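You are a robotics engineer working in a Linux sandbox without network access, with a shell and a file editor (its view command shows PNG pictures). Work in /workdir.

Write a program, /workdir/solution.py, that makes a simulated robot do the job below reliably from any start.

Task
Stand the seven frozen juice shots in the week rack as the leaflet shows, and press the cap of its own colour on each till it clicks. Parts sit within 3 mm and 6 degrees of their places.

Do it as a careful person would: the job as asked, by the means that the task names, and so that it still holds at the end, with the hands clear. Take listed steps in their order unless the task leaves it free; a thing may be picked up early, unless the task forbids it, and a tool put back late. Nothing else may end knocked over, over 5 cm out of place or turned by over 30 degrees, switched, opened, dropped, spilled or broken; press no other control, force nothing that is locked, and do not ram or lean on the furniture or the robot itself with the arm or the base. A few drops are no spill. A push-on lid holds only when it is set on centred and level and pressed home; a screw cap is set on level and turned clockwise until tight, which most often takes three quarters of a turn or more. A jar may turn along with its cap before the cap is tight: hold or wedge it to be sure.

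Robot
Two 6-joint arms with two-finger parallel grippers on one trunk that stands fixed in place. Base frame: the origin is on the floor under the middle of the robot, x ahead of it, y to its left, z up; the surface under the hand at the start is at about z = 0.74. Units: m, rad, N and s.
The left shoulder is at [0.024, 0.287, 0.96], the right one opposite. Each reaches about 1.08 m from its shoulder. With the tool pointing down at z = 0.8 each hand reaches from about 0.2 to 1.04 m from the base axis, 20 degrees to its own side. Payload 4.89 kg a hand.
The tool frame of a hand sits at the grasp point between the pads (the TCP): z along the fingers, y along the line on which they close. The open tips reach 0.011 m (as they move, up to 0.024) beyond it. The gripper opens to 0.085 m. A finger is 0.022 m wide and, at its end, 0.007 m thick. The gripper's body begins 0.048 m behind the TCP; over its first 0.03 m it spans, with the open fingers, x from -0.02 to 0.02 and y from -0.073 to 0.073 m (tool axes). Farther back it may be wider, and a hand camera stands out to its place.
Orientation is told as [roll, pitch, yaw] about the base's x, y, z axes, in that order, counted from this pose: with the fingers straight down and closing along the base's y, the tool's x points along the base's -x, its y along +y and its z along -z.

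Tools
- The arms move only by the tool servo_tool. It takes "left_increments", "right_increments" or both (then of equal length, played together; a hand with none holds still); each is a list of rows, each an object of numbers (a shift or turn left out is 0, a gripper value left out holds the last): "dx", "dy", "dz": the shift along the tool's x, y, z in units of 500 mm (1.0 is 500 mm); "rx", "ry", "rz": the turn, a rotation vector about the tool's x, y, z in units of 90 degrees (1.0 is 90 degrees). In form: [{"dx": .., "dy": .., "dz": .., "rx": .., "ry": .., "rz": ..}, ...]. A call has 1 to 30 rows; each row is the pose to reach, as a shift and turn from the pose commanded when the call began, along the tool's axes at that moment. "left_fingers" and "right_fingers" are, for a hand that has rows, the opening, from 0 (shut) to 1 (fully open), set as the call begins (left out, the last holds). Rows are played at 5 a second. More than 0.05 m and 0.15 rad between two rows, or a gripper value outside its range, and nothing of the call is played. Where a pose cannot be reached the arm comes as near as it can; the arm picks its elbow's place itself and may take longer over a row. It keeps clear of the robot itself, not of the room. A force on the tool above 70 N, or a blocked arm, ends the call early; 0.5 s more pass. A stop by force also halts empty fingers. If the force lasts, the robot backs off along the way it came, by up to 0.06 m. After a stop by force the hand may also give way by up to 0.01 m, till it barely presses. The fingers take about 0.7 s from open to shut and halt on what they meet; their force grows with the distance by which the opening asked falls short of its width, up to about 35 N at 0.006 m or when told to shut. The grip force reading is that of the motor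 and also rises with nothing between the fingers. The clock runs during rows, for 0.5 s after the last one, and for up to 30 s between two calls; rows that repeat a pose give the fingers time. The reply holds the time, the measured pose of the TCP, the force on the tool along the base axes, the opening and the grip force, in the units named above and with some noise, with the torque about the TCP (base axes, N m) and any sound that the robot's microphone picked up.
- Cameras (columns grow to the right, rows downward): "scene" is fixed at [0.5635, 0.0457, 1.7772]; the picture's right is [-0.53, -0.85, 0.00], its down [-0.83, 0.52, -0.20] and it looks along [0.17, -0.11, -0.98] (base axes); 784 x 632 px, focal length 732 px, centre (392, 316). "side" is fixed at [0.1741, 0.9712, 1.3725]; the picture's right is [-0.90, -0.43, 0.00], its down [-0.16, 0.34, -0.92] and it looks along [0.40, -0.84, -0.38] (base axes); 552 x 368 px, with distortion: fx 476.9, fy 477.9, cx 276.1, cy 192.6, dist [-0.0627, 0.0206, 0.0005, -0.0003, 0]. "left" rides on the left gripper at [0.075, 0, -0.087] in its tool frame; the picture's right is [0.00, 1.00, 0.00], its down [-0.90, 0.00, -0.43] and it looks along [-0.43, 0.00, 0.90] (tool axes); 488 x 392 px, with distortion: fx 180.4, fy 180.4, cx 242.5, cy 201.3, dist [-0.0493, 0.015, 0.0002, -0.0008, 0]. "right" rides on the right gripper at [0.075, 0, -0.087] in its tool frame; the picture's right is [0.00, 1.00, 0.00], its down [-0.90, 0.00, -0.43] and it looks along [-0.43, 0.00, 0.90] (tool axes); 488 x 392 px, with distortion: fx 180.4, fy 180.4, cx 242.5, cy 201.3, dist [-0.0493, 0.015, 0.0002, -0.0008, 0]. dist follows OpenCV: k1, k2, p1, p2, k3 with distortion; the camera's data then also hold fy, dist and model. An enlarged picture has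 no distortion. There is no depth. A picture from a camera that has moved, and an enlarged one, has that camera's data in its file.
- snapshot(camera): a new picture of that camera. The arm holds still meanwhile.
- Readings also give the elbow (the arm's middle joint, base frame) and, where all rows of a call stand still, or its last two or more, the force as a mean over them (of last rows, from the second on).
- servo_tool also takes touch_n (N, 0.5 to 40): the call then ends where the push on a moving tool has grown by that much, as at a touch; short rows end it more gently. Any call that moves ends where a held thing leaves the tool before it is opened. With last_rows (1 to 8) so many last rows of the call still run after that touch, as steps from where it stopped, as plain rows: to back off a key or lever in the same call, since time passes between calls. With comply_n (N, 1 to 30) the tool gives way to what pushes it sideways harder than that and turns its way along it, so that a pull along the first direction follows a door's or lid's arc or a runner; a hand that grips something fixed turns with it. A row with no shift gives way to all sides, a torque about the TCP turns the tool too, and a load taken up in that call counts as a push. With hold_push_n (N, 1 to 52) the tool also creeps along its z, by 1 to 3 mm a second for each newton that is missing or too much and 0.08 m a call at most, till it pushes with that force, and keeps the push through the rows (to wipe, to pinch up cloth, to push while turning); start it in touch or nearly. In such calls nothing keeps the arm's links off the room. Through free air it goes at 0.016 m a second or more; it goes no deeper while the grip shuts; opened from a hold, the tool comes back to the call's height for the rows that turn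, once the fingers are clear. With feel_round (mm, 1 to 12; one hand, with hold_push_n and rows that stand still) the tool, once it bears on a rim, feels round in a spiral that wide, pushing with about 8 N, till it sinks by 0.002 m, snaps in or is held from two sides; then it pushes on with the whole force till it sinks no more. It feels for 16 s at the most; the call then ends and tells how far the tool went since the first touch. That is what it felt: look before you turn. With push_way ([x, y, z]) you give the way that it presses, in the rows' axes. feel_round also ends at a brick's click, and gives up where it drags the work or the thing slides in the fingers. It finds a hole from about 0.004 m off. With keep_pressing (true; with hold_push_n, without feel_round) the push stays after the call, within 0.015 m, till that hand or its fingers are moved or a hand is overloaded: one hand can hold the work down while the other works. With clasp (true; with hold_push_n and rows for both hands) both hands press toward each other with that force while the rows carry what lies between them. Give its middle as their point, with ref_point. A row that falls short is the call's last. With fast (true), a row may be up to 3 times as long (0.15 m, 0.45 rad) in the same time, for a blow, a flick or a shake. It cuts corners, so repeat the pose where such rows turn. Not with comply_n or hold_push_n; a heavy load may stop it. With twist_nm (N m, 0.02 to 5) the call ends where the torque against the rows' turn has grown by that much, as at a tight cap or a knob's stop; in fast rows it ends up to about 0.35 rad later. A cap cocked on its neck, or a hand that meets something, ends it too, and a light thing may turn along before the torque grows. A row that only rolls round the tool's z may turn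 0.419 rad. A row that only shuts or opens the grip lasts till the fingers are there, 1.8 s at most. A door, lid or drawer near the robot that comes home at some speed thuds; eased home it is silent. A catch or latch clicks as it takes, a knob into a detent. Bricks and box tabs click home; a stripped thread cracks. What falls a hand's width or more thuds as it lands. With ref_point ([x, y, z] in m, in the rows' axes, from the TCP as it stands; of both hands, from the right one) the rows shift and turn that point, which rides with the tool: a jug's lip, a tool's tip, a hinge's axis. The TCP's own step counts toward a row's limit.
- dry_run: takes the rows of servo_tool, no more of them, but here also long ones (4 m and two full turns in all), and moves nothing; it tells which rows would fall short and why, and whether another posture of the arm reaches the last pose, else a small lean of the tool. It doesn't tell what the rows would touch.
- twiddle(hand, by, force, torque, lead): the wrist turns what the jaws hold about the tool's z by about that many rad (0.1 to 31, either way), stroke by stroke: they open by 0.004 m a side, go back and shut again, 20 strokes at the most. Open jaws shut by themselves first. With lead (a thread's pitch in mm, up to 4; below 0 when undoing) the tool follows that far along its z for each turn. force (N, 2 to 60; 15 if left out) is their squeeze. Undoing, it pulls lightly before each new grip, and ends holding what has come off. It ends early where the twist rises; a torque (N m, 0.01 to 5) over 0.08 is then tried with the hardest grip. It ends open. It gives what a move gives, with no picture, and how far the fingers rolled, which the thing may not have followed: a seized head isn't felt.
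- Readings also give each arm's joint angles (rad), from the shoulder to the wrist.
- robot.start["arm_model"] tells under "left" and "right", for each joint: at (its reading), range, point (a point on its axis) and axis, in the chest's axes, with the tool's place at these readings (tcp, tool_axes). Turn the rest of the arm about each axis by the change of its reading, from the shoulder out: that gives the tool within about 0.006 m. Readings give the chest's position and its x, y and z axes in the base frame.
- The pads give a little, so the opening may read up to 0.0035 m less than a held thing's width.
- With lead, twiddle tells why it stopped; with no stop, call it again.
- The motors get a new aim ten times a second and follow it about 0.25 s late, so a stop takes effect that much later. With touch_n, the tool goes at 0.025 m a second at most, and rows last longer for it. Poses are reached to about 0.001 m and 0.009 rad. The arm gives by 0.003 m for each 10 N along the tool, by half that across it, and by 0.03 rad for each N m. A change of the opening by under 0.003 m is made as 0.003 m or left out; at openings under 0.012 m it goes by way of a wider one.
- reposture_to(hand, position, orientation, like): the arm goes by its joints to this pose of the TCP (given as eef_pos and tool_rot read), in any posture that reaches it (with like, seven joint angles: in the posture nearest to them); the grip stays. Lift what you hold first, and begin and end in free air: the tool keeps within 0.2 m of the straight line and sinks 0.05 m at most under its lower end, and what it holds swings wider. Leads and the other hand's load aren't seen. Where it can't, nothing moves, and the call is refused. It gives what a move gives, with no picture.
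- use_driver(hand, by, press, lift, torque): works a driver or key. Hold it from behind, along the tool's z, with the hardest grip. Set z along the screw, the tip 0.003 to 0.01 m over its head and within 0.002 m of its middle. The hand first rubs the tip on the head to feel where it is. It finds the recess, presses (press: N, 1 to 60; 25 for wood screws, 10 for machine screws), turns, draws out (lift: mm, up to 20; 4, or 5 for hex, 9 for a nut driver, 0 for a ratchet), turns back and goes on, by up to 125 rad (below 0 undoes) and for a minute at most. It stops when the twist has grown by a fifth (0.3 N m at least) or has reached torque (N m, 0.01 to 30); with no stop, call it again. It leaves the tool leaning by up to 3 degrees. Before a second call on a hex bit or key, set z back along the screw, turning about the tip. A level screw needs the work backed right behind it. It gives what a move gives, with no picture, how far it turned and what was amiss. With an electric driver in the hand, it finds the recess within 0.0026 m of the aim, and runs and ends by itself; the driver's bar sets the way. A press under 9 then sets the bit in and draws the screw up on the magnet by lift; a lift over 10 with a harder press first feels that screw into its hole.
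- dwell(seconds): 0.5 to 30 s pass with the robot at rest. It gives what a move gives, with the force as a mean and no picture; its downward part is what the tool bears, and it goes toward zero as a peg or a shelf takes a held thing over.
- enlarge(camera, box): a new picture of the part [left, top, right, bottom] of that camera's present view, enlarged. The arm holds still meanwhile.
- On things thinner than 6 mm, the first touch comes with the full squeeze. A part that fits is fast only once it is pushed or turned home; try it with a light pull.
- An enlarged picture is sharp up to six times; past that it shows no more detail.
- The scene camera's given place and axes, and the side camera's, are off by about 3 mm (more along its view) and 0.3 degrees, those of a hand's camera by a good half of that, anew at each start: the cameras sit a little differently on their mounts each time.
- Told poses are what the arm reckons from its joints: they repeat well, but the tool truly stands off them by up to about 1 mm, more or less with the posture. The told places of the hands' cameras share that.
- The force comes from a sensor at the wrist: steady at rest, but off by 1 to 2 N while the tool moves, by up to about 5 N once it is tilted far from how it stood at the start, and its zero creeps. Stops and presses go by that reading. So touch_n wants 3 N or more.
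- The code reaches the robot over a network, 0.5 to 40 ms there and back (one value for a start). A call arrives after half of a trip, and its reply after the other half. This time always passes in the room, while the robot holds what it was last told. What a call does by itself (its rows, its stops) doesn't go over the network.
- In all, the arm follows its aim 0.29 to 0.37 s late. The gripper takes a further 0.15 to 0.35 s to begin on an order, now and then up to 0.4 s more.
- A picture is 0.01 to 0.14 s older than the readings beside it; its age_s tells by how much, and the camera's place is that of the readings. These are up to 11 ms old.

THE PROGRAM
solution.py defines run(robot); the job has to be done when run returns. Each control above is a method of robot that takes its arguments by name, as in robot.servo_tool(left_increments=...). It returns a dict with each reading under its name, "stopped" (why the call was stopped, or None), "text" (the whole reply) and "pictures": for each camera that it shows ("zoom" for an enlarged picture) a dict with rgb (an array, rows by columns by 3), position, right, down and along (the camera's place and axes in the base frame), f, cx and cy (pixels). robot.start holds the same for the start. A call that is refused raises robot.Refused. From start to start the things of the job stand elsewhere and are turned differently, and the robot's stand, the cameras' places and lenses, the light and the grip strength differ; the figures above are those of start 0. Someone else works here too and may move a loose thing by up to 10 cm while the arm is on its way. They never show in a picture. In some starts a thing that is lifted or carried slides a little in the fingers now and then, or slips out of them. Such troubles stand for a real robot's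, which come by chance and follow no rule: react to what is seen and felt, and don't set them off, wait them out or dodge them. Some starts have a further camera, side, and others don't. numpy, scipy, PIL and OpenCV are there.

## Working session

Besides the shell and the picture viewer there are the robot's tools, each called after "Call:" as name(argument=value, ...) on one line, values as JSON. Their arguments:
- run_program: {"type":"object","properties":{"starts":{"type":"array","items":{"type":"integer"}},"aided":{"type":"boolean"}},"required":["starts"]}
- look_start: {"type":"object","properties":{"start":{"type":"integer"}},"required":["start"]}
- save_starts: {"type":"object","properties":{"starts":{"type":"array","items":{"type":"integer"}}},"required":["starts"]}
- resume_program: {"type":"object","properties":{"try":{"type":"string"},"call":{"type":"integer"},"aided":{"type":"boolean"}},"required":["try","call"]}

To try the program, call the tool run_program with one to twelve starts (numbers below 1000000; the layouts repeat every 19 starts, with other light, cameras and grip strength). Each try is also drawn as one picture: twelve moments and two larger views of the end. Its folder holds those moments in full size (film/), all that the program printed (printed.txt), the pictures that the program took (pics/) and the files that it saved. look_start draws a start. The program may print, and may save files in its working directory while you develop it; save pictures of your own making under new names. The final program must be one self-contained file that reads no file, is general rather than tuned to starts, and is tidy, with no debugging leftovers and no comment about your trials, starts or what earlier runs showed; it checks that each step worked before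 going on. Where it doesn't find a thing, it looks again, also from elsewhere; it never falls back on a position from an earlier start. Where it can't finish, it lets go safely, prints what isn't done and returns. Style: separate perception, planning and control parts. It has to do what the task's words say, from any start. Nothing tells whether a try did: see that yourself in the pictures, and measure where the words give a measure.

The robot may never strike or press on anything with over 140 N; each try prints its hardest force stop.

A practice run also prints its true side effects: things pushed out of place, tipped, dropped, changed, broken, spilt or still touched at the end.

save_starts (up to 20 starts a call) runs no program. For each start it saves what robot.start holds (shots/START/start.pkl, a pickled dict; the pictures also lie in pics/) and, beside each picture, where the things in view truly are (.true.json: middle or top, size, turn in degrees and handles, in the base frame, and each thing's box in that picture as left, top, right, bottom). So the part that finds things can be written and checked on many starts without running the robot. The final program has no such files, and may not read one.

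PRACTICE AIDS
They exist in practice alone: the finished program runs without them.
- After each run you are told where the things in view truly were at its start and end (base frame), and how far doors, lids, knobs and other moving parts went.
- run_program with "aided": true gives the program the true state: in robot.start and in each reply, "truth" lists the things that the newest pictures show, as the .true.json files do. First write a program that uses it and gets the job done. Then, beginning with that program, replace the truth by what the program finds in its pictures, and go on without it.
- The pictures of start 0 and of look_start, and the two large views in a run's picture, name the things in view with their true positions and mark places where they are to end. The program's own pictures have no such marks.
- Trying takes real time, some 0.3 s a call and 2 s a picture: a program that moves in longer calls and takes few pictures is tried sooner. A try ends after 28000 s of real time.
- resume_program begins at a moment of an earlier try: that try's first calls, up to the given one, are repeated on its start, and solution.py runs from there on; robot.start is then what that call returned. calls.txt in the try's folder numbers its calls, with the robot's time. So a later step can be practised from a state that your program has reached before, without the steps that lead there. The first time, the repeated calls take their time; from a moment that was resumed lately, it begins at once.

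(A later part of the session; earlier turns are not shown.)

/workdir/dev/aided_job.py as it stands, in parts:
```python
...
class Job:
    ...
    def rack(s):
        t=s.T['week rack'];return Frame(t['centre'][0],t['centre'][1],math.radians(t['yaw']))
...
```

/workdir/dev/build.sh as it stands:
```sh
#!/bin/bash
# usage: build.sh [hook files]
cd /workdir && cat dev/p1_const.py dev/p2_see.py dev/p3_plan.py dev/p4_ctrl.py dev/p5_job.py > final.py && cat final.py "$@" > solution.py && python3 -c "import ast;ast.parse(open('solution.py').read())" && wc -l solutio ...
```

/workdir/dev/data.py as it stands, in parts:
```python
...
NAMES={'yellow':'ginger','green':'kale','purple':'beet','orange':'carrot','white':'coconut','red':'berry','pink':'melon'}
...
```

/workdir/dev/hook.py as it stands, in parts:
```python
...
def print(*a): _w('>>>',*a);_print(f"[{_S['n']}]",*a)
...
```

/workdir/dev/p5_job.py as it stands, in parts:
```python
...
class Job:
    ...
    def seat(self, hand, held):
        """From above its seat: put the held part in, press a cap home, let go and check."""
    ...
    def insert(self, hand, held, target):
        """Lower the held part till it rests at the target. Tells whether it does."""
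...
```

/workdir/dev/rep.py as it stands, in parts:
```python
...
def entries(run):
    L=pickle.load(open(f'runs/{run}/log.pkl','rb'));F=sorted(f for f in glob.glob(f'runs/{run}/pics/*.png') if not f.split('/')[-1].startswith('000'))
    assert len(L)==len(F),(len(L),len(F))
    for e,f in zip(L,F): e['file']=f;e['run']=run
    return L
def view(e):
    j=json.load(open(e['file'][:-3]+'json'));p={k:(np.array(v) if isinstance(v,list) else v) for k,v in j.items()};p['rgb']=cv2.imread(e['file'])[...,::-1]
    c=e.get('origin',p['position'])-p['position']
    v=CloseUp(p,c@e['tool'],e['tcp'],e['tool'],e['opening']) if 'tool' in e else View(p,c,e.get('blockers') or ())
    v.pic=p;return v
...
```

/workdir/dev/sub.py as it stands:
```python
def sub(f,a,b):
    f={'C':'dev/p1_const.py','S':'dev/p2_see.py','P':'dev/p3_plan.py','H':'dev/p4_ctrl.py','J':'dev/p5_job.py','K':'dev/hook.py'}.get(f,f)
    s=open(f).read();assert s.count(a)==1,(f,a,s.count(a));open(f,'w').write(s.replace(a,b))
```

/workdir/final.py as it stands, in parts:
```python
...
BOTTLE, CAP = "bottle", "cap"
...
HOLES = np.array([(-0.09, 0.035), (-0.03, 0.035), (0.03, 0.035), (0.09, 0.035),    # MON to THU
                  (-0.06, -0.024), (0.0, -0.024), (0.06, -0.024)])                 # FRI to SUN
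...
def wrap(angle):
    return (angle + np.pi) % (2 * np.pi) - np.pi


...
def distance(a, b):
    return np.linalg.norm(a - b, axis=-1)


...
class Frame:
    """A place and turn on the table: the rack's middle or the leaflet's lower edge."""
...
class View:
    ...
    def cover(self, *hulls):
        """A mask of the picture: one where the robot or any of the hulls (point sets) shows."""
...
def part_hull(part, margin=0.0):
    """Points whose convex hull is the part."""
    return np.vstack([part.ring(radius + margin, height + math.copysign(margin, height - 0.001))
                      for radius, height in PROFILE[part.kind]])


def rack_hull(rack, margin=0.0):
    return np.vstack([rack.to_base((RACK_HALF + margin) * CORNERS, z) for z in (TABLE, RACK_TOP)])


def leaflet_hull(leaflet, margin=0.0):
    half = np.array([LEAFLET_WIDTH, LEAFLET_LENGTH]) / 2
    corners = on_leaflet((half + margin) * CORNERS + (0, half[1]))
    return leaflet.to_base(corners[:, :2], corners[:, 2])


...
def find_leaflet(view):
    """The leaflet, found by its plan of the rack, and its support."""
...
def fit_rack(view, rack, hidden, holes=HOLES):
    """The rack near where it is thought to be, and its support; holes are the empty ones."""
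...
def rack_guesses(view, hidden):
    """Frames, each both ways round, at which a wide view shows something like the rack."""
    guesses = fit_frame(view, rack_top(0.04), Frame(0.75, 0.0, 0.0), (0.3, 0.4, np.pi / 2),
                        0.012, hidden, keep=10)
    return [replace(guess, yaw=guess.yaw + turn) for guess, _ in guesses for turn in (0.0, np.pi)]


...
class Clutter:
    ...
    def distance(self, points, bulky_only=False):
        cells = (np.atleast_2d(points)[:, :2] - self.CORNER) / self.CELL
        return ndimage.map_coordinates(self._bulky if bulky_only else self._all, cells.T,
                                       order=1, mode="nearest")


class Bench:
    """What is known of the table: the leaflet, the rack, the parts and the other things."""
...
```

```bash
cd /workdir; cat dev/p4_ctrl.py dev/p5_job.py
```

```text
# ======================================================================================
# Control
# ======================================================================================

HAND_DOWN = np.diag([-1.0, 1.0, -1.0])      # tool axes from which the orientation is counted
ROW_SHIFT, ROW_TURN, MAX_ROWS = 0.045, 0.135, 26


class Hand:
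    """One arm with its gripper: moves it through poses and keeps its last readings."""

    def __init__(self, robot, side):
        self.robot, self.side = robot, side
        self.reach = Reach(robot.start["arm_model"][side], np.array(robot.start["chest position"]))
        self.shut = False       # whether the fingers were last told to shut
        self.clicks = 0         # how many snaps and clicks its moves have made
        self._read(robot.start)
        self._trust_readings()

    def _read(self, reply):
        side = self.side
        self.tcp = np.array(reply[f"{side}_eef_pos"])
        self.axes = Rotation.from_euler("xyz", reply[f"{side}_tool_rot"]).as_matrix() @ HAND_DOWN
        self.opening = reply[f"{side}_grip_width"]
        self.stopped = reply["stopped"] or ("short by" in reply["text"] and "out of reach")
        self.clicks += sum("heard" in line and ("snap" in line or "click" in line)
                           for line in reply["text"].splitlines())

    def _trust_readings(self):
        """Take the measured pose as the commanded one."""
        left, along = self.axes[:, 1], self.axes[:, 2]
        yaw = math.atan2(-left[0], left[1])
        tilt = math.atan2(along @ heading(yaw), -along[2])
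        self.pose = self.reach.unwound(Pose(self.tcp.copy(), yaw, tilt))
        self._aim_axes = self.axes.copy()

    def _play(self, poses, opening=None, **options):
        """One servo call through the poses. Tells whether it ran to its end."""
        shifts = [(pose.tcp - self.pose.tcp) @ self._aim_axes for pose in poses]
        turns = Rotation.from_matrix([self._aim_axes.T @ pose.axes for pose in poses]).as_rotvec()
        rows = np.hstack([np.divide(shifts, 0.5), turns / (np.pi / 2)])
        lead_in = np.linspace(0, rows[0], int(np.linalg.norm(turns[0]) / ROW_TURN) + 2)[1:-1]
        options[f"{self.side}_increments"] = [dict(zip(("dx", "dy", "dz", "rx", "ry", "rz"), row))
                                              for row in np.vstack([lead_in, rows]).tolist()]
        if opening is not None:
            options[f"{self.side}_fingers"] = float(opening / FULL_OPENING)
            self.shut = opening == 0
        self._read(self.robot.servo_tool(**options))
        self.pose, self._aim_axes = poses[-1], poses[-1].axes
        if self.stopped and "on the row's line" in self.stopped:
            self.pose = self.pose.at_height(self.tcp[2])
        elif self.stopped or "hold_push_n" in options:
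            self._trust_readings()
        return not self.stopped

    @property
    def holding(self):
        return self.shut and self.opening > 0.008

    def move(self, route, opening=None, pace=1.0):
        """Go through the way points, starting and stopping softly. Tells whether it got through."""
        poses, start = [], self.pose
        for end in route:
            turn = abs(end.yaw - start.yaw) + abs(end.tilt - start.tilt)
            length = max(distance(end.tcp, start.tcp) / ROW_SHIFT, turn / ROW_TURN) / pace
            if length > 1e-3:
                steps = np.ones(math.ceil(length) + (length > 1))
                steps[[0, -1]] = 0.5
                poses += [blend(start, end, share) for share in np.cumsum(steps) / steps.sum()]
            start = end
        poses.append(start)
        size = math.ceil(len(poses) / math.ceil(len(poses) / MAX_ROWS))
        return all(self._play(poses[i:i + size], opening) for i in range(0, len(poses), size))

    def travel(self, route, opening=None, pace=1.0):
        """Move through free air and make up for any drift of the aim. Tells whether it arrived."""
        end = route[-1]
        if self.move(route, opening, pace) and (distance(self.tcp, end.tcp) > 0.0018
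                                                or distance(self.axes, end.axes).max() > 0.014):
            self._trust_readings()
            self.move([end])
        return not self.stopped and distance(self.tcp, end.tcp) < 0.006

    def shift(self, by, pace=0.5):
        return self.move([self.pose.shifted(by)], pace=pace)

    def miss(self, point, target):
        """The way from a point of the tool frame to the target, by the readings."""
        return target - self.tcp - self.axes @ point

    def centre(self, point, target):
        """Bring a point of the tool frame right over or under the target."""
        for _ in range(3):
            miss = self.miss(point, target) * (1, 1, 0)
            if np.linalg.norm(miss) < 0.0005 or not self.shift(miss):
                break

    def lower(self, by, touch=4.0):
        """Go straight down gently. Tells whether it got there without touching anything."""
        end, rows = self.pose.shifted(-by * UP), np.clip(math.ceil(by / 0.004), 1, MAX_ROWS)
        return self._play([blend(self.pose, end, (row + 1) / rows) for row in range(rows)],
                          touch_n=touch)

    def set_fingers(self, opening):
        self._play([self.pose] * 4, opening)

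    def push_down(self, force, **options):
        """Creep down till the push has that force."""
        way = (-UP @ self._aim_axes).tolist()
        self._play([self.pose] * 10, hold_push_n=force, push_way=way, **options)

    def relax(self):
        """Stop pressing: aim at where the hand is."""
        self.move([self.pose.at_height(self.tcp[2])], pace=0.2)


# ======================================================================================
# The job
# ======================================================================================

ROUNDS, TRIES = 3, 4        # a part that resists waits for the others of its step
LABEL_SURE, LABEL_SLACK, LABEL_UNSEEN = np.radians([3.2, 4.0, 15])
RIM_HEIGHT = {BOTTLE: RACK_TOP - HOLE_FLOOR, CAP: HEIGHT[BOTTLE] - CAP_SEAT}    # above the seat


class Setback(Exception):
    """A step did not work out."""


class NotFound(Setback):
    """A part was searched for in vain."""


class Stuck(Exception):
    """It is not safe to go on."""


def name(key):
    return f"{key[1]} {key[0]}"


class Job:
    def __init__(self, robot):
        self.robot = robot
        self.hands = {side: Hand(robot, side) for side in ("left", "right")}
        self.reaches = {side: hand.reach for side, hand in self.hands.items()}
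        self.cameras = {side: HandCamera(robot, hand) for side, hand in self.hands.items()}
        self.scene_correction = np.zeros(3)
        self.bench = None
        self.refits = Counter()     # how often each part was in its seat, but not quite right
        self.busy = None        # the hand that is away from its rest; only one is at a time

    # ---- The steps of the leaflet ----------------------------------------------------

    def do(self):
        self.prepare()
        for _ in range(2):
            for row, kind in itertools.product(ROWS, (BOTTLE, CAP)):
                self.do_step([(kind, self.bench.colours[hole]) for hole in row])
            if self.review():
                break

    def do_step(self, keys):
        for key in keys * ROUNDS:
            for _ in range(TRIES):
                if not self.bench.is_due(key):
                    break
                try:
                    self.bench.survey(self.overview())
                    self.advance(key)
                except (Setback, self.robot.Refused) as setback:
                    print(f"{name(key)}: {setback}")
                    if self.busy:
                        self.busy.reach.mishaps.append(self.busy.pose)
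                    if isinstance(setback, NotFound):
                        break
                finally:
                    self.rest()

    def advance(self, key):
        """Find a part, and bring it to its seat or a step nearer to it."""
        bench = self.bench
        part, seat, room = self.locate(key), bench.seat(key).base, Room(bench, key)
        on_bottle = part.kind == CAP and part.upright and distance(part.base, seat) < 0.008
        if on_bottle and self.refits[key] != 2:     # after two presses it is set on anew
            return self.press_with_finger_tips(part)
        if not part.upright:
            hop = plan_righting(room, self.reaches, part)
        elif part.label and part.label.doubt > LABEL_UNSEEN:
            hop = first_plan(plans_aside(room, self.reaches, part, part.base,
                                         np.pi - part.label.way))
        else:
            turn = part.label and bench.front - part.label.way
            hop = plan_seating(room, self.reaches, part, seat, turn)
        if hop is None:
            return self.make_room(part)
        self.refits[key] += on_bottle
        self.carry_out(hop, part, to_seat=np.allclose(hop.goal.base, seat))

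    def make_room(self, part):
        """Set aside a loose part that is in the way of taking this one, or else drag this one."""
        bench = self.bench
        for other in sorted(bench.loose.values(), key=lambda p: distance(p.middle, part.middle)):
            if other.key != part.key and distance(other.middle, part.middle) < 0.08:
                other = self.locate(other.key)
                for hop in plans_aside(Room(bench, other.key), self.reaches, other, other.base):
                    return self.carry_out(hop, other, to_seat=False)
        if part.kind == BOTTLE and not part.lying:
            raise Setback("there is no room to take it")
        stroke = roomiest_stroke(Room(bench, part.key), part)
        hand, _ = self.touch_top(part, Room(bench, part.key), stroke)
        hand.shift(stroke * (1.5 if part.lying else 1.0), pace=0.1)
        hand.set_fingers(0.0)
        bench.note(part.moved_to(part.foot + stroke))

    def review(self):
        """Check that the capped bottles all still stand in the rack. Tells whether they do."""
        bench, view = self.bench, self.overview()
        bench.survey(view)
        doubtful = [key for key in bench.placed if not bench.shows_seated(view, key)]
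        for key in doubtful:
            try:
                seat = bench.seat(key)
                if not bench.confirm(self.look_at(seat.middle, 0.05, key), seat, 0.006):
                    bench.placed -= {key, (CAP, key[1])}
            except Setback as setback:
                print(f"{name(key)}: {setback}")
        self.rest()
        return all(key in bench.placed for key in doubtful)

    def report(self):
        keys = itertools.product((BOTTLE, CAP), TONES)
        undone = [name(key) for key in keys if not (self.bench and key in self.bench.placed)]
        print(f"Not in place: {', '.join(undone)}." if undone
              else "All seven shots stand in the rack with their caps on.")

    # ---- Looking ---------------------------------------------------------------------

    def overview(self):
        picture = self.robot.snapshot(camera="scene")["pictures"]["scene"]
        arms = [hull for hand in self.hands.values() for hull in hand.reach.hulls(hand.pose)]
        return View(picture, self.scene_correction, arms)

    def wide_views(self):
        """Views of the whole working area: from above, then from each raised hand."""
        yield self.overview()
        yield self.overview()
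        for side, hand in self.hands.items():
            raised = hand.reach.park.shifted(0.12 * UP)
            hand.move([raised, Pose(raised.tcp * (1.7, 0.2, 1), 0.0, 0.4)], FULL_OPENING)
            view = self.cameras[side].look(hand.tcp, 1.0)
            hand.move([raised, hand.reach.park])
            yield view

    def prepare(self):
        """Rest the hands, read the leaflet, and find the rack as the hands' cameras see it."""
        for side, hand in self.hands.items():
            hand.move([hand.reach.park.at_height(hand.tcp[2]), hand.reach.park], FULL_OPENING)
            if not self.cameras[side].calibrate():
                self.cameras[side].calibrate()
        for view in self.wide_views():
            leaflet, leaflet_support = find_leaflet(view)
            colours, (rack, rack_support) = read_leaflet(view, leaflet), find_rack(view, leaflet)
            if colours and min(leaflet_support, rack_support) > LEAST_FRAME_SUPPORT:
                break
        else:
            raise Setback("the leaflet and the rack were not both found")
        self.bench = Bench(leaflet, rack, colours)
        self.bench.survey(view)
        try:
            view = self.look_at(rack.to_base((0, 0), RACK_TOP + 0.02), 0.12)
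        except Setback as setback:
            return print(f"rack: {setback}")
        finally:
            self.rest()
        near, support = fit_rack(view, rack, view.cover(*map(part_hull, self.bench.parts)))
        if support > LEAST_FRAME_SUPPORT:
            dx, dy, _ = self.scene_correction = np.array([near.x - rack.x, near.y - rack.y, 0.0])
            self.bench = Bench(Frame(leaflet.x + dx, leaflet.y + dy, leaflet.yaw), near, colours)

    def look_at(self, point, radius, key=None, worth=np.zeros_like, slanting=False):
        """Bring a hand's camera over a point and take a view of it."""
        plan = plan_look(Room(self.bench, key), self.reaches, point, worth, slanting,
                         self.busy and self.busy.side)
        if plan is None:
            raise Setback("no hand can get a look at it")
        side, pose = plan
        self.go(self.hands[side], pose, LOOK_OPENING)
        return self.cameras[side].look(point, radius)

    def locate(self, key):
        """Find a part with a hand's camera: its place, how it lies, and a bottle's label."""
        bench = self.bench
        for place, span in bench.places_to_search(key):
            with contextlib.suppress(Setback):
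                view = self.look_at(place + HEIGHT[key[0]] / 2 * UP, 0.035 + span, key)
                part = bench.recognise(view, key, place, span)
                if part and (span > KNOWN_SPAN or part.lying):
                    part = self.look_again(part, view.origin)
                if part:
                    bench.note(part := self.study_label(part))
                    return part
            bench.loose.pop(key, None)
        raise NotFound("it was not found")

    def look_again(self, part, first_eye):
        """Make sure of a part that is not as expected, from a side that shows more of it."""
        on_edge = part.lying and part.kind == CAP
        way = part.axis if on_edge else unit(np.cross(
            part.axis if part.lying else first_eye - part.middle, UP))
        view = self.look_at(part.middle, 0.06, part.key,
                            lambda sides: np.abs(heading(sides) @ way), on_edge)
        return self.bench.orient(view, self.confirm(view, part, 0.005))

    def study_label(self, part):
        """Look at an upright bottle from other sides till it is sure where its label faces."""
        for _ in range(3):
            if part.label and part.label.doubt > LABEL_SURE:
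                view = self.look_at(part.middle, 0.045, part.key, part.label.worth)
                part = self.confirm(view, part, 0.006)
        return part

    def glance(self, hand, part, span):
        """The part as the hand's camera shows it from where the hand is."""
        return self.confirm(self.cameras[hand.side].look(part.middle, 0.05), part, span)

    def confirm(self, view, part, span):
        seen = self.bench.confirm(view, part, span)
        if seen is None:
            raise Setback("it is not where it should be")
        return seen

    # ---- Moving ----------------------------------------------------------------------

    def go(self, hand, pose, opening=None, held=None):
        """Travel to a pose clear of everything, with the fingers so open or holding a part."""
        if self.busy is not hand:
            self.rest()
        self.busy, pose = hand, hand.reach.unwound(pose)
        balls = hand_balls(opening or hand.opening)
        if held:
            balls = np.vstack([balls, part_balls(held)])
        route = plan_route(Room(self.bench), hand.reach, hand.pose, pose, balls)
        if route is None:
            raise Setback("there is no clear way to it")
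        if not hand.travel(route, opening, 0.7 if held else 1.0):
            raise Setback(f"the arm did not get there ({hand.stopped or 'it fell short'})")

    def rest(self):
        """Take the busy hand, empty, up from where it works and back to its rest."""
        hand, self.busy = self.busy, None
        if hand is None:
            return
        if hand.holding:
            hand.set_fingers(hand.opening + 0.009)
        park, balls = hand.reach.park, hand_balls(hand.opening)
        for _ in range(3):
            if hand.tcp[2] < hover(hand.pose, hand.opening).tcp[2] - 0.003:
                hand.move([hover(hand.pose, hand.opening)], pace=0.6)
            route = plan_route(Room(self.bench), hand.reach, hand.pose, park, balls)
            inward = -0.12 * heading(hand.reach.bearing(hand.tcp)) + 0.03 * UP
            if hand.travel(route or [hand.pose.shifted(inward), park]):
                return
        raise Stuck(f"the {hand.side} arm cannot get back to its rest")

    # ---- Picking and placing ---------------------------------------------------------

    def carry_out(self, hop, part, to_seat):
        """Take a part and place it. One that cannot be placed goes back to where it was."""
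        hand, bench = self.hands[hop.side], self.bench
        part = self.take(hand, part, hop.pick)
        taken_at, held = hand.pose, part.to_tool(hand.tcp, hand.axes)
        del bench.loose[part.key]
        try:
            self.carry(hand, held, hop.place.shifted(lift_of(hop.goal) * UP), lift_of(part))
            if part.label:
                part.label.turn(hop.turn)
            if to_seat:
                self.seat(hand, held)
            else:
                self.set_down(hand, held, hop.place)
                bench.note(hop.goal)
        except Setback:
            hand.reach.mishaps.append(hand.pose)
            if hand.holding:
                self.put_back(hand, held, taken_at, lift_of(part))
            elif hand.shut:
                bench.last_seen[part.key] = held.to_base(hand.tcp, hand.axes).middle
                raise Setback("it slipped out of the fingers") from None
            raise

    def take(self, hand, part, pose):
        """Close the fingers on a part, looking on the way. Gives the part as last seen."""
        opening = PICK_OPENING[part.kind]
        self.go(hand, hover(pose, opening), opening)
        seen = self.glance(hand, part, 0.012)
        if distance(seen.middle, part.middle) > 0.005:
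            raise Setback("it was moved")
        grasp = part.to_tool(pose.tcp, pose.axes).middle
        hand.centre(grasp, seen.middle)
        if not hand.lower(-hand.miss(grasp, seen.middle)[2]):
            raise Setback("the fingers met something on their way down")
        seen = self.glance(hand, seen, 0.005)
        if np.linalg.norm(hand.miss(grasp, seen.middle)[:2]) > 0.0015:
            hand.centre(grasp, seen.middle)
        hand.set_fingers(0.0)
        closing = hand.axes[:, 1]
        if abs(hand.opening - part.width(closing)) > 0.003:
            hand.set_fingers(opening)
            raise Setback("the fingers did not close on it")
        return replace(seen, base=seen.base + closing * ((hand.tcp - seen.middle) @ closing))

    def carry(self, hand, held, pose, lift):
        if not hand.shift(lift * UP, pace=0.6):
            raise Setback("it could not be lifted")
        self.go(hand, pose, held=held)
        if not hand.holding:
            raise Setback("the hand is empty")

    def set_down(self, hand, held, pose):
        """Lower the held part to the table, with the hand at about that pose, and let go."""
        hand.lower(hand.tcp[2] - pose.tcp[2] + 0.005)
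        if not hand.holding or hand.tcp[2] > pose.tcp[2] + 0.008:
            raise Setback("something is in the way of setting it down")
        hand.set_fingers(PICK_OPENING[held.kind])

    def put_back(self, hand, held, taken_at, lift):
        """Set the held part down where it was taken, or else on a free spot."""
        part, raised = held.to_base(taken_at.tcp, taken_at.axes), taken_at.tcp[2] + lift
        for spot in (part.foot, *free_spots(Room(self.bench), part.foot)):
            pose = taken_at.shifted(spot - part.foot)
            try:
                self.carry(hand, held, pose.at_height(raised), max(raised - hand.tcp[2], 0.0))
                self.set_down(hand, held, pose)
                return self.bench.note(replace(part.moved_to(spot), label=None))
            except Setback as setback:
                print(f"{name(held.key)}: {setback}")
                if not hand.holding:
                    return
        hand.lower(hand.tcp[2] - TABLE)

    def seat(self, hand, held):
        """From above its seat: put the held part in, press a cap home, let go and check."""
        above, clicks = hand.pose, hand.clicks
        for _ in range(3):
            held, target = self.line_up(hand, held)
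            if self.insert(hand, held, target):
                break
            if not (hand.holding and hand.move([hand.pose.at_height(above.tcp[2])], pace=0.5)):
                raise Setback("it was lost at its seat")
        else:
            raise Setback("it does not go in")
        for depth in (0.011, 0.004, 0.004) if held.kind == CAP else ():
            if hand.clicks > clicks or not hand.shift(-depth * UP, pace=0.06):
                break
        hand.relax()
        hand.set_fingers(RELEASE_OPENING[held.kind])
        hand.move([hover(hand.pose, hand.opening)], pace=0.6)
        self.bench.note(part := replace(held, base=target, axis=UP))
        if held.kind == CAP and hand.clicks == clicks:
            raise Setback("it did not click")
        self.accept(self.study_label(self.glance(hand, part, 0.005)))

    def line_up(self, hand, held):
        """Look at the held part and its seat. Gives both, with a label turned to the front."""
        bench = self.bench
        between = (held.to_base(hand.tcp, hand.axes).middle + bench.seat(held.key).middle) / 2
        view = self.cameras[hand.side].look(between, 0.085)
        part, support = fit_held(view, held.to_base(view.tcp, view.tool))
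        if support < LEAST_SUPPORT[held.kind]:
            raise Setback("it does not sit right in the fingers")
        target = bench.find_seat(view, part)
        if target is None:
            raise Setback("its seat is not where it was")
        if part.label:
            part.label.observe(view, part, view.cover())
            turn = np.clip(wrap(bench.front - part.label.way), -0.1, 0.1)
            if abs(turn) > 0.025:
                hand.move([replace(hand.pose, yaw=hand.pose.yaw + turn)])
                part.label.turn(turn)
        return part.to_tool(view.tcp, view.tool), target

    def insert(self, hand, held, target):
        """Lower the held part till it rests at the target. Tells whether it does."""
        def height():
            return -hand.miss(held.base, target)[2]

        over = hand.pose.shifted(hand.miss(held.base, target) * (1, 1, 0))
        hand.move([over, over.shifted((RIM_HEIGHT[held.kind] + 0.01 - height()) * UP)], pace=0.5)
        hand.centre(held.base, target)
        for touch in (5.0, 8.0):
            if hand.holding and height() > 0.0045:
                hand.lower(height() + 0.005, touch)
        if hand.holding and abs(height() - RIM_HEIGHT[held.kind]) < 0.005:
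            hand.push_down(8.0, feel_round=4)
        return hand.holding and height() <= 0.0045

    def touch_top(self, part, room, stroke=np.zeros(3)):
        """Set shut finger tips lightly on a part. Gives the hand, and its height as planned."""
        plan = plan_press(room, self.reaches, part, stroke)
        if plan is None:
            raise Setback("there is no room for the finger tips")
        hand, pose = self.hands[plan[0]], plan[1]
        self.go(hand, hover(pose, 0.0), 0.0)
        if hand.lower(hand.tcp[2] - pose.tcp[2] + 0.005, touch=5.0):
            raise Setback("the finger tips did not meet it")
        if hand.tcp[2] > pose.tcp[2] + 0.008:
            raise Setback("the finger tips met something else")
        return hand, pose.tcp[2]

    def press_with_finger_tips(self, cap):
        """Press home a cap that rests on its bottle."""
        self.refits[cap.key] += 1
        hand, seated = self.touch_top(cap, Room(self.bench, cap.key, (BOTTLE, cap.colour)))
        clicks = hand.clicks
        hand.push_down(30.0)
        hand.shift(0.015 * UP)
        if hand.clicks == clicks and not hand.lower(0.015) and hand.tcp[2] > seated + 0.0008:
            raise Setback("it does not go home")
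        hand.move([hover(hand.pose, 0.0)], pace=0.6)
        hand.set_fingers(LOOK_OPENING)
        self.accept(self.glance(hand, cap, 0.005))

    def accept(self, part):
        """Count a part that was seen in its seat as placed, unless its label is askew."""
        if part.label and abs(wrap(part.label.way - self.bench.front)) > LABEL_SLACK:
            self.refits[part.key] += 1
            if self.refits[part.key] < TRIES:
                raise Setback("its label does not face the front")
        del self.bench.loose[part.key]
        self.bench.placed.add(part.key)


def run(robot):
    job = Job(robot)
    try:
        job.do()
    except (Setback, Stuck, robot.Refused) as reason:
        print(f"Stopped: {reason}")
    job.report()
```

```bash
cd /workdir; cat dev/hook.py dev/h_chaos.py dev/rep.py dev/sub.py
```

```text
# ---- DEV HOOK (not part of the final program) ----
import pickle as _pk, time as _tm, traceback as _tb
_N={'yellow':'ginger','green':'kale','purple':'beet','orange':'carrot','white':'coconut','red':'berry','pink':'melon'}
_tn=lambda k:f'{_N[k[1]]} shot bottle' if k[0]==BOTTLE else f'{k[1]} bottle cap'
_S=dict(n=0,T={},log=[],f=None,cur=None)
_D=math.degrees
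def _w(*a): _S['f'].write(f"[{_S['n']}] "+' '.join(map(str,a))+'\n');_S['f'].flush()
def _mm(v): return '('+' '.join(f'{1000*x:.1f}' for x in v)+')'
class _Spy:
    def __init__(s,r): s._r=r;s.start=r.start;s.Refused=r.Refused;_S['T'].update({t['name']:t for t in r.start.get('truth',[])})
    def __getattr__(s,m):
        def call(**k):
            r=getattr(s._r,m)(**k);_S['n']+=1
            for t in r.get('truth',[]):
                o=_S['T'].get(t['name'])
                if o and (np.linalg.norm(np.subtract(t['centre'],o['centre']))>0.003 or abs(t['tilt']-o['tilt'])>8) and t['name']!=_S['cur']: _w('   ~~MOVED',t['name'],o['centre'],'->',t['centre'],'tilt',t['tilt'],'yaw',o['yaw'],t['yaw'])
                _S['T'][t['name']]=t
            if m!='servo_tool': _S['last']=dict(n=_S['n'],truth=dict(_S['T']));_S['log'].append(_S['last'])
            else:
                x=[l for l in r['text'].splitlines() if 'heard' in l or 'since the first' in l or 'short' in l]
                side='left' if 'left_increments' in k else 'right'
                if x or (r['stopped'] and 'changed by as much' not in r['stopped']): _w('   !',(r['stopped'] or '')[:90],x,'F',r[side+'_wrist_force'],r[side+'_eef_pos'])
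            return r
        return call
def _err(p):
    t=p and p.colour and _S['T'].get(_tn(p.key))
    if not t: return _mm(p.middle) if p else ''
    o='err'+_mm(p.middle-t['centre'])+(f" TILT{t['tilt']}" if t['tilt']>3 else '')
    if p.label: o+=f" lab {_D(wrap(p.label.way-math.radians(t['yaw']-90))):.0f}"
    return o
def _wrap(owner,n,after=None,before=None):
    g=globals();f=getattr(owner,n) if owner else g[n]
    def h(*a,**k):
        if before: before(*a,**k)
        r=f(*a,**k)
        if after: after(r,*a,**k)
        return r
    setattr(owner,n,h) if owner else g.__setitem__(n,h)
_sup=[]
for _n in('fit_standing','fit_lying','fit_held','fit_hole','fit_rack'): _wrap(None,_n,lambda r,*a,_n=_n,**k:_sup.append(f'{_n[4:]} {best_of(r)[1] if isinstance(r,list) else r[1]:.2f}'))
def _fl(): x=' '.join(_sup[-4:]);_sup.clear();return x
def _lab(p): return f' doubt {_D(p.label.doubt):.0f}' if p and p.label else ''
def _tag(tag,view,**k): _S['last'].update(tag=tag,origin=view.origin,**{a:getattr(view,a) for a in('tcp','tool') if hasattr(view,a)},blockers=[np.float32(b) for b in view.blockers] if tag=='survey' else None,**k)
_pp=lambda p:p and (p.kind,p.colour,p.base.copy(),p.axis.copy())
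_wrap(HandCamera,'look',lambda r,s,*a:_S['last'].update(opening=s.hand.opening,side=s.hand.side))
_wrap(Bench,'recognise',lambda r,s,v,k,p,sp:(_tag('recognise',v,key=k,place=p,span=sp,res=_pp(r)),_w('  recognise',name(k),sp,_fl(),'NONE' if r is None else ('' if r.upright else f'AXIS {np.round(r.axis,2)} ')+_err(r)+_lab(r))),lambda *a:_sup.clear())
_wrap(Bench,'confirm',lambda r,s,v,p,sp:(_tag('confirm',v,part=_pp(p),span=sp,res=_pp(r)),_w('  confirm',sp,_fl(),'NONE' if r is None else 'd'+_mm(r.base-p.base)+' '+_err(r)+_lab(r))),lambda *a:_sup.clear())
def _seat(r,s,v,h):
    _tag('held',v,part=_pp(h),res=r);T=_S['T'];o=''
    if r is not None and 'week rack' in T and _tn(h.key) in T:
        t=T['week rack'];g=Frame(*t['centre'][:2],math.radians(t['yaw'])).to_base(HOLES[s.colours.index(h.colour)],0.) if h.kind==BOTTLE else np.array(T[_tn((BOTTLE,h.colour))]['centre'])
        o='seat err'+_mm((r-g)[:2])+' REL'+_mm(((r-g)-(h.middle-T[_tn(h.key)]['centre']))[:2])
    _w('  held',_fl(),_err(h),'NO SEAT' if r is None else o)
_wrap(Bench,'find_seat',_seat)
def _sv(r,s,v):
    _tag('survey',v,placed=set(s.placed),loose={k:_pp(p) for k,p in s.loose.items()},rack=(s.rack.x,s.rack.y,s.rack.yaw));_sup.clear();T=_S['T'];o=[]
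    for k in s.keys:
        if k in s.placed: continue
        if k not in s.loose: o.append('MISSING '+name(k))
        elif _tn(k) in T and np.linalg.norm(s.loose[k].middle-T[_tn(k)]['centre'])>0.007: o.append('OFF '+name(k)+_err(s.loose[k]))
    if 'week rack' in T and np.hypot(s.rack.x-T['week rack']['centre'][0],s.rack.y-T['week rack']['centre'][1])>0.004: o.append(f"RACK OFF {s.rack} {T['week rack']}")
    if o: _w('  survey',*o)
_wrap(Bench,'survey',_sv)
def _hop(s,h,p,to_seat):
    _w(f' hop {h.side} tilt {_D(h.pick.tilt):.0f}>{_D(h.place.tilt):.0f} yaw {_D(h.pick.yaw):.0f}>{_D(wrap(h.place.yaw)):.0f} cost {h.cost:.1f} seat {to_seat}')
_wrap(Job,'carry_out',lambda *a,**k:_S.update(cur=None),_hop)
_wrap(Job,'take',lambda r,s,h,p,*a:_S.update(cur=_tn(p.key)))
_wrap(Job,'advance',None,lambda s,k:(_S.update(cur=None),_w(name(k),f"t={_tm.time()-_S['t0']:.0f}")))
_wrap(Job,'insert',lambda r,s,h,held,t:_w('  insert',r,'miss',_mm(h.miss(held.base,t))))
_wrap(Hand,'lower',lambda r,s,by,touch=4.0:(touch>5 or r==(touch==5)) and _w('   lower',f'{by:.4f}',touch,'free' if r else 'touch',s.tcp))
_wrap(HandCamera,'calibrate',lambda r,s:_w('calib',r,_mm(s.correction)))
_wrap(Job,'prepare',lambda r,s:_w('scene',_mm(s.scene_correction),s.bench.colours))
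_wrap(None,'orient_cap',lambda r,v,c,h:_sup.append('bore %.2f'%v.support(np.stack([polygon((c.flipped() if (v.origin-c.middle)@c.axis<0 else c).ring(CAP_BORE+o,HEIGHT[CAP],24),1.0) for o in(-0.0005,0,0.0005)]),0.0003/v.pixel_size(c.middle),h).max()))
_print=print
def print(*a): _w('>>>',*a);_print(f"[{_S['n']}]",*a)
_run=run
def run(robot):
    _S['f']=open('trace.txt','w');_S['t0']=_tm.time()
    try: _run(_Spy(robot))
    except Exception: print(_tb.format_exc()[-1500:])
    finally:
        _pk.dump(_S['log'],open('log.pkl','wb'));T=_S['T']
        if 'week rack' in T:
            t=T['week rack'];R=Frame(*t['centre'][:2],math.radians(t['yaw']));o=[]
            for i,c in enumerate(_N):
                b,p=T.get(_tn((BOTTLE,c))),T.get(_tn((CAP,c)))
                if b and p: o.append(f"{1000*np.linalg.norm(R.to_local(np.array(b['centre']))-HOLES[i]):.1f}/{_D(wrap(math.radians(b['yaw'])-R.yaw)):.0f}/{1000*(p['centre'][2]-b['centre'][2]):.0f}")
            print('final',*o)


_carry=Job.carry;_S['dropped']=set()
def _chaos(s,hand,held,pose,lift):
    rng=_S.setdefault('rng',np.random.default_rng(int(abs(s.robot.start['left_eef_pos'][0])*1e4)+_SEED))
    if held.key not in _S['dropped']:
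        _S['dropped'].add(held.key)
        if rng.random()<_P:
            hand.shift(lift*UP,pace=0.6);way=(pose.tcp-hand.pose.tcp)*(1,1,0);L=np.linalg.norm(way);d=rng.uniform(0,min(0.12,0.6*L))
            hand.move([hand.pose.shifted(d*unit(way))],pace=0.7)
            hand.move([hand.pose.shifted(0.03*unit(way)),hand.pose.shifted(0.08*unit(way))],hand.opening+0.005,pace=0.7);hand.set_fingers(0.0);_S['cur']=None
            raise Setback('chaos')
    return _carry(s,hand,held,pose,lift)
Job.carry=_chaos
_wrap(Job,'make_room',None,lambda s,p:_w(' make_room'))
_wrap(Job,'set_down',lambda r,s,h,held,p:_w('  set_down dz',_mm(h.tcp-p.tcp)))
_wrap(Bench,'orient',lambda r,s,v,p:(p.lying or not r.upright) and _w('   orient',np.round(r.axis,2),_fl()))
_P,_SEED=0.3,0
"""replay helpers for hook logs"""
import sys;sys.path.insert(0,'dev')
from data import *
exec(open('final.py').read())
D=math.degrees
def entries(run):
    L=pickle.load(open(f'runs/{run}/log.pkl','rb'));F=sorted(f for f in glob.glob(f'runs/{run}/pics/*.png') if not f.split('/')[-1].startswith('000'))
    assert len(L)==len(F),(len(L),len(F))
    for e,f in zip(L,F): e['file']=f;e['run']=run
    return L
def view(e):
    j=json.load(open(e['file'][:-3]+'json'));p={k:(np.array(v) if isinstance(v,list) else v) for k,v in j.items()};p['rgb']=cv2.imread(e['file'])[...,::-1]
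    c=e.get('origin',p['position'])-p['position']
    v=CloseUp(p,c@e['tool'],e['tcp'],e['tool'],e['opening']) if 'tool' in e else View(p,c,e.get('blockers') or ())
    v.pic=p;return v
def tpart(e,k):
    t=e['truth'].get(tname(*k));return t and Part(*k,np.array(t['centre'])-HEIGHT[k[0]]/2*UP)
def tlabel(e,k): return math.radians(e['truth'][tname(*k)]['yaw']-90)
def sub(f,a,b):
    f={'C':'dev/p1_const.py','S':'dev/p2_see.py','P':'dev/p3_plan.py','H':'dev/p4_ctrl.py','J':'dev/p5_job.py','K':'dev/hook.py'}.get(f,f)
    s=open(f).read();assert s.count(a)==1,(f,a,s.count(a));open(f,'w').write(s.replace(a,b))
```

```bash
cd /workdir; python3 - <<'E'
import sys;sys.path.insert(0,'dev')
from sub import sub
sub('dev/rep.py',"F=sorted(f for f in glob.glob(f'runs/{run}/pics/*.png') if not f.split('/')[-1].startswith('000'))","F=sorted((f for f in glob.glob(f'runs/{run}/pics/*.png') if not f.split('/')[-1].startswith('000')),key=lambda f:int(f.split('/')[-1].split('_')[0]))")
E
ls runs; cat dev/data.py; ls runs/014_start16/pics | sort -n | tail -5; du -sh runs; df -h . | tail -1
```

```text
002_start0
003_start0
004_start0
005_start0
006_start0
007_start0
007_start1
007_start15
007_start6
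010_start0
010_start4
011_start1
011_start10
011_start11
011_start12
011_start15
011_start2
011_start3
011_start5
011_start6
011_start7
011_start8
011_start9
012_start9
013_start13
013_start14
013_start16
013_start17
013_start18
013_start5
014_start13
014_start14
014_start16
014_start18
014_start5
014_start9
import pickle,json,glob,cv2,numpy as np,math
NAMES={'yellow':'ginger','green':'kale','purple':'beet','orange':'carrot','white':'coconut','red':'berry','pink':'melon'}
def tname(kind,c): return f'{NAMES[c]} shot bottle' if kind=='bottle' else f'{c} bottle cap'
KEY={tname(k,c):(k,c) for k in ('bottle','cap') for c in NAMES}
def shot(i):
    s=pickle.load(open(f'/workdir/shots/{i}/start.pkl','rb'))
    T={t['name']:t for f in glob.glob(f'/workdir/shots/{i}/pics/*.true.json') for t in json.load(open(f))['things']}
    S={t['name']:t for t in json.load(open(f'/workdir/shots/{i}/pics/000_scene.true.json'))['things']}
    return s,T,S
def load(run):
    L=pickle.load(open(f'/workdir/runs/{run}/log.pkl','rb'))
    for e in L:
        if 'pic' in e: e['pic']['rgb']=cv2.imdecode(e['pic']['rgb'],1)
    return L
def mont(ims,out,cols=3,w=488,ar=392/488):
    ims=[cv2.imread(f) if isinstance(f,str) else f for f in ims];h=int(w*ar)
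    ims=[cv2.resize(i,(w,h),interpolation=cv2.INTER_AREA) for i in ims]
    while len(ims)%cols: ims.append(ims[0]*0)
    cv2.imwrite(out,np.vstack([np.hstack(ims[i:i+cols]) for i in range(0,len(ims),cols)]))
def draw(im,view,strokes,col=(0,255,255),k=1):
    for a,b in (view.project(strokes).reshape(-1,2,2)+0.5)*k-0.5:
        if np.isfinite(a).all() and np.isfinite(b).all() and abs(a).max()<1e4: cv2.line(im,tuple(np.round(a*8).astype(int).tolist()),tuple(np.round(b*8).astype(int).tolist()),col,1,cv2.LINE_AA,3)
def bgr(pic,k=1,gain=1):
    return cv2.resize(np.clip(pic['rgb'][...,::-1]*float(gain),0,255).astype(np.uint8),None,fx=k,fy=k,interpolation=cv2.INTER_CUBIC)
def txt(im,s,p=(3,14),col=(0,255,255)): cv2.putText(im,s,(int(p[0]),int(p[1])),0,0.45,col,1,cv2.LINE_AA)
COL=dict(yellow=(0,200,230),green=(0,160,0),purple=(140,0,120),orange=(0,120,255),white=(220,200,0),red=(0,0,230),pink=(200,130,255),k=(0,0,0))
def scatter(P,title,size=500):
    im=np.full((size,size,3),255,np.uint8);xy=np.array([p[:2] for p in P],float);lo,hi=xy.min(0),xy.max(0)+1e-9
    f=lambda p:(int(35+(p[0]-lo[0])/(hi[0]-lo[0])*(size-50)),int(size-25-(p[1]-lo[1])/(hi[1]-lo[1])*(size-50)))
    for a in(0,1):
        st=10**np.floor(np.log10((hi[a]-lo[a])/3));st*=[1,2,5,10][int(np.searchsorted([8,16,40],(hi[a]-lo[a])/st))]
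        for t in np.arange(np.ceil(lo[a]/st),hi[a]/st)*st:
            q=f((t,lo[1]) if a==0 else(lo[0],t));cv2.line(im,q,(q[0],0) if a==0 else(size,q[1]),(230,230,230));cv2.putText(im,f'{t:.2g}',(q[0]-10,size-8) if a==0 else(0,q[1]+4),0,0.35,(0,0,0))
    for p in P:
        if p[3]=='.': cv2.circle(im,f(p),2,COL[p[2]],-1)
        else: cv2.drawMarker(im,f(p),COL[p[2]],{'+':0,'x':1}[p[3]],6)
    cv2.putText(im,title,(40,14),0,0.45,(0,0,0));return im
1204_zoom.png
1206_zoom.json
1206_zoom.png
1208_scene.json
1208_scene.png
1.4G	runs
/dev/vda        252G  3.2G   78G   4% /
```

```bash
cd /workdir; dev/build.sh dev/hook.py; cat > dev/t40.py <<'E'
import sys;sys.path.insert(0,'dev')
from rep import *
import os,time
COL7=list(NAMES)
for run in sorted(os.listdir('runs')):
    if run[:3] not in('011','014') or not os.path.exists(f'runs/{run}/log.pkl'): continue
    try: L=entries(run)
    except AssertionError as a: print(run,'skip',a);continue
    S=[e for e in L if e.get('tag')=='survey']
    leaflet,_=find_leaflet(view(S[1]))
    out=[]
    seen=set()
    for e in S[1:]:
        n=len(e['placed'])
        if n in seen or n not in(0,4,8,11,13,14): continue
        seen.add(n)
        v=view(e);t=e['truth']['week rack'];rack=Frame(*t['centre'][:2],math.radians(t['yaw']))
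        b=Bench(leaflet,rack,COL7);b.placed=set(e['placed'])
        empty=HOLES[[(BOTTLE,c) not in b.placed for c in COL7]]
        h0=v.cover(leaflet_hull(leaflet))
        h1=v.cover(leaflet_hull(leaflet),*[part_hull(b.seat(k),0.003) for k in b.placed])
        r0,s0=fit_rack(v,rack,h0,empty);r1,s1=fit_rack(v,rack,h1,empty)
        G=[g for g in rack_guesses(v,h0) if abs(wrap(g.yaw-rack.yaw))<np.pi/2]
        F=[fit_rack(v,g,h0,empty) for g in G];F=[(s,np.hypot(r.x-rack.x,r.y-rack.y),abs(wrap(r.yaw-rack.yaw))) for r,s in F if distance(rack_hull(r),rack_hull(rack)).max()>0.008]
        near=[f[0] for f in F if f[1]<0.125 and f[2]<0.6]
        out.append(f"{n}:{s0:.2f}/{s1:.2f} f{max(F)[0]:.2f}/{max(near,default=0):.2f}")
    print(run,*out,flush=True)
E
python3 dev/t40.py
```

```text
2086 solution.py
011_start1 0:0.87/0.87 f0.58/0.57 4:0.87/0.87 f0.66/0.66 8:0.83/0.87 f0.67/0.00 11:0.81/0.87 f0.73/0.00 13:0.81/0.87 f0.76/0.63 14:0.81/0.87 f0.76/0.56
011_start10 0:0.86/0.86 f0.57/0.49 4:0.81/0.86 f0.64/0.62 8:0.80/0.86 f0.65/0.00 11:0.78/0.84 f0.72/0.00 13:0.78/0.84 f0.73/0.00 14:0.78/0.84 f0.74/0.50
011_start11 0:0.84/0.84 f0.64/0.64 4:0.83/0.83 f0.61/0.61 8:0.83/0.83 f0.52/0.46 11:0.81/0.80 f0.67/0.67 13:0.81/0.80 f0.67/0.67 14:0.81/0.80 f0.67/0.67
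011_start12 0:0.86/0.86 f0.66/0.66 4:0.85/0.85 f0.59/0.59 8:0.81/0.85 f0.57/0.57 11:0.79/0.84 f0.56/0.00 13:0.79/0.84 f0.54/0.54 14:0.78/0.83 f0.55/0.53
011_start15 0:0.86/0.86 f0.64/0.64 4:0.85/0.85 f0.62/0.00 8:0.85/0.85 f0.61/0.59 11:0.85/0.85 f0.71/0.63 13:0.85/0.85 f0.71/0.63 14:0.85/0.85 f0.73/0.00
011_start2 0:0.85/0.85 f0.63/0.63 4:0.85/0.86 f0.61/0.59 8:0.82/0.86 f0.61/0.53 11:0.79/0.85 f0.67/0.00 13:0.79/0.85 f0.67/0.00 14:0.79/0.85 f0.67/0.51
011_start3 0:0.85/0.85 f0.61/0.61 4:0.85/0.85 f0.58/0.52 8:0.81/0.85 f0.61/0.00 11:0.79/0.84 f0.72/0.52 13:0.79/0.84 f0.72/0.00 14:0.79/0.84 f0.72/0.00
011_start5 0:0.85/0.85 f0.65/0.65
011_start6 0:0.84/0.84 f0.54/0.00 4:0.84/0.84 f0.65/0.65 8:0.80/0.84 f0.61/0.50 11:0.77/0.82 f0.71/0.00 13:0.77/0.82 f0.67/0.00 14:0.78/0.83 f0.67/0.00
011_start7 0:0.83/0.83 f0.55/0.55 4:0.82/0.83 f0.58/0.51 8:0.78/0.84 f0.63/0.48 11:0.75/0.82 f0.66/0.50 13:0.75/0.82 f0.68/0.48 14:0.74/0.82 f0.70/0.49
011_start8 0:0.84/0.84 f0.61/0.51 4:0.82/0.84 f0.67/0.64 8:0.81/0.84 f0.67/0.00 11:0.78/0.82 f0.73/0.54 13:0.78/0.82 f0.74/0.00 14:0.79/0.83 f0.75/0.00
011_start9 0:0.85/0.85 f0.60/0.60 4:0.84/0.86 f0.67/0.53 8:0.80/0.86 f0.68/0.59 11:0.79/0.85 f0.75/0.54 13:0.78/0.85 f0.75/0.52
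014_start13 0:0.86/0.86 f0.56/0.56 4:0.83/0.86 f0.57/0.55 8:0.80/0.85 f0.63/0.54 11:0.78/0.85 f0.68/0.54 13:0.78/0.85 f0.69/0.55 14:0.78/0.85 f0.69/0.55
014_start14 0:0.87/0.87 f0.64/0.64 4:0.86/0.86 f0.66/0.61 8:0.82/0.86 f0.68/0.55 11:0.80/0.85 f0.69/0.00 13:0.80/0.85 f0.72/0.00 14:0.80/0.85 f0.72/0.58
014_start16 0:0.83/0.83 f0.66/0.66 4:0.82/0.84 f0.64/0.64 8:0.80/0.84 f0.63/0.51 11:0.77/0.83 f0.74/0.50 13:0.77/0.83 f0.75/0.00
014_start18 0:0.82/0.82 f0.53/0.48 4:0.82/0.83 f0.64/0.48 8:0.78/0.83 f0.63/0.00 11:0.75/0.82 f0.71/0.47 13:0.75/0.82 f0.73/0.49 14:0.75/0.82 f0.73/0.50
014_start5 0:0.85/0.85 f0.66/0.66 4:0.85/0.86 f0.65/0.54 8:0.81/0.86 f0.61/0.00 11:0.78/0.85 f0.73/0.55 13:0.78/0.85 f0.74/0.52 14:0.78/0.85 f0.74/0.52
014_start9 0:0.85/0.85 f0.60/0.58 4:0.84/0.86 f0.66/0.50 8:0.80/0.86 f0.66/0.56 11:0.77/0.85 f0.74/0.52 13:0.77/0.85 f0.75/0.50 14:0.77/0.85 f0.75/0.00
```

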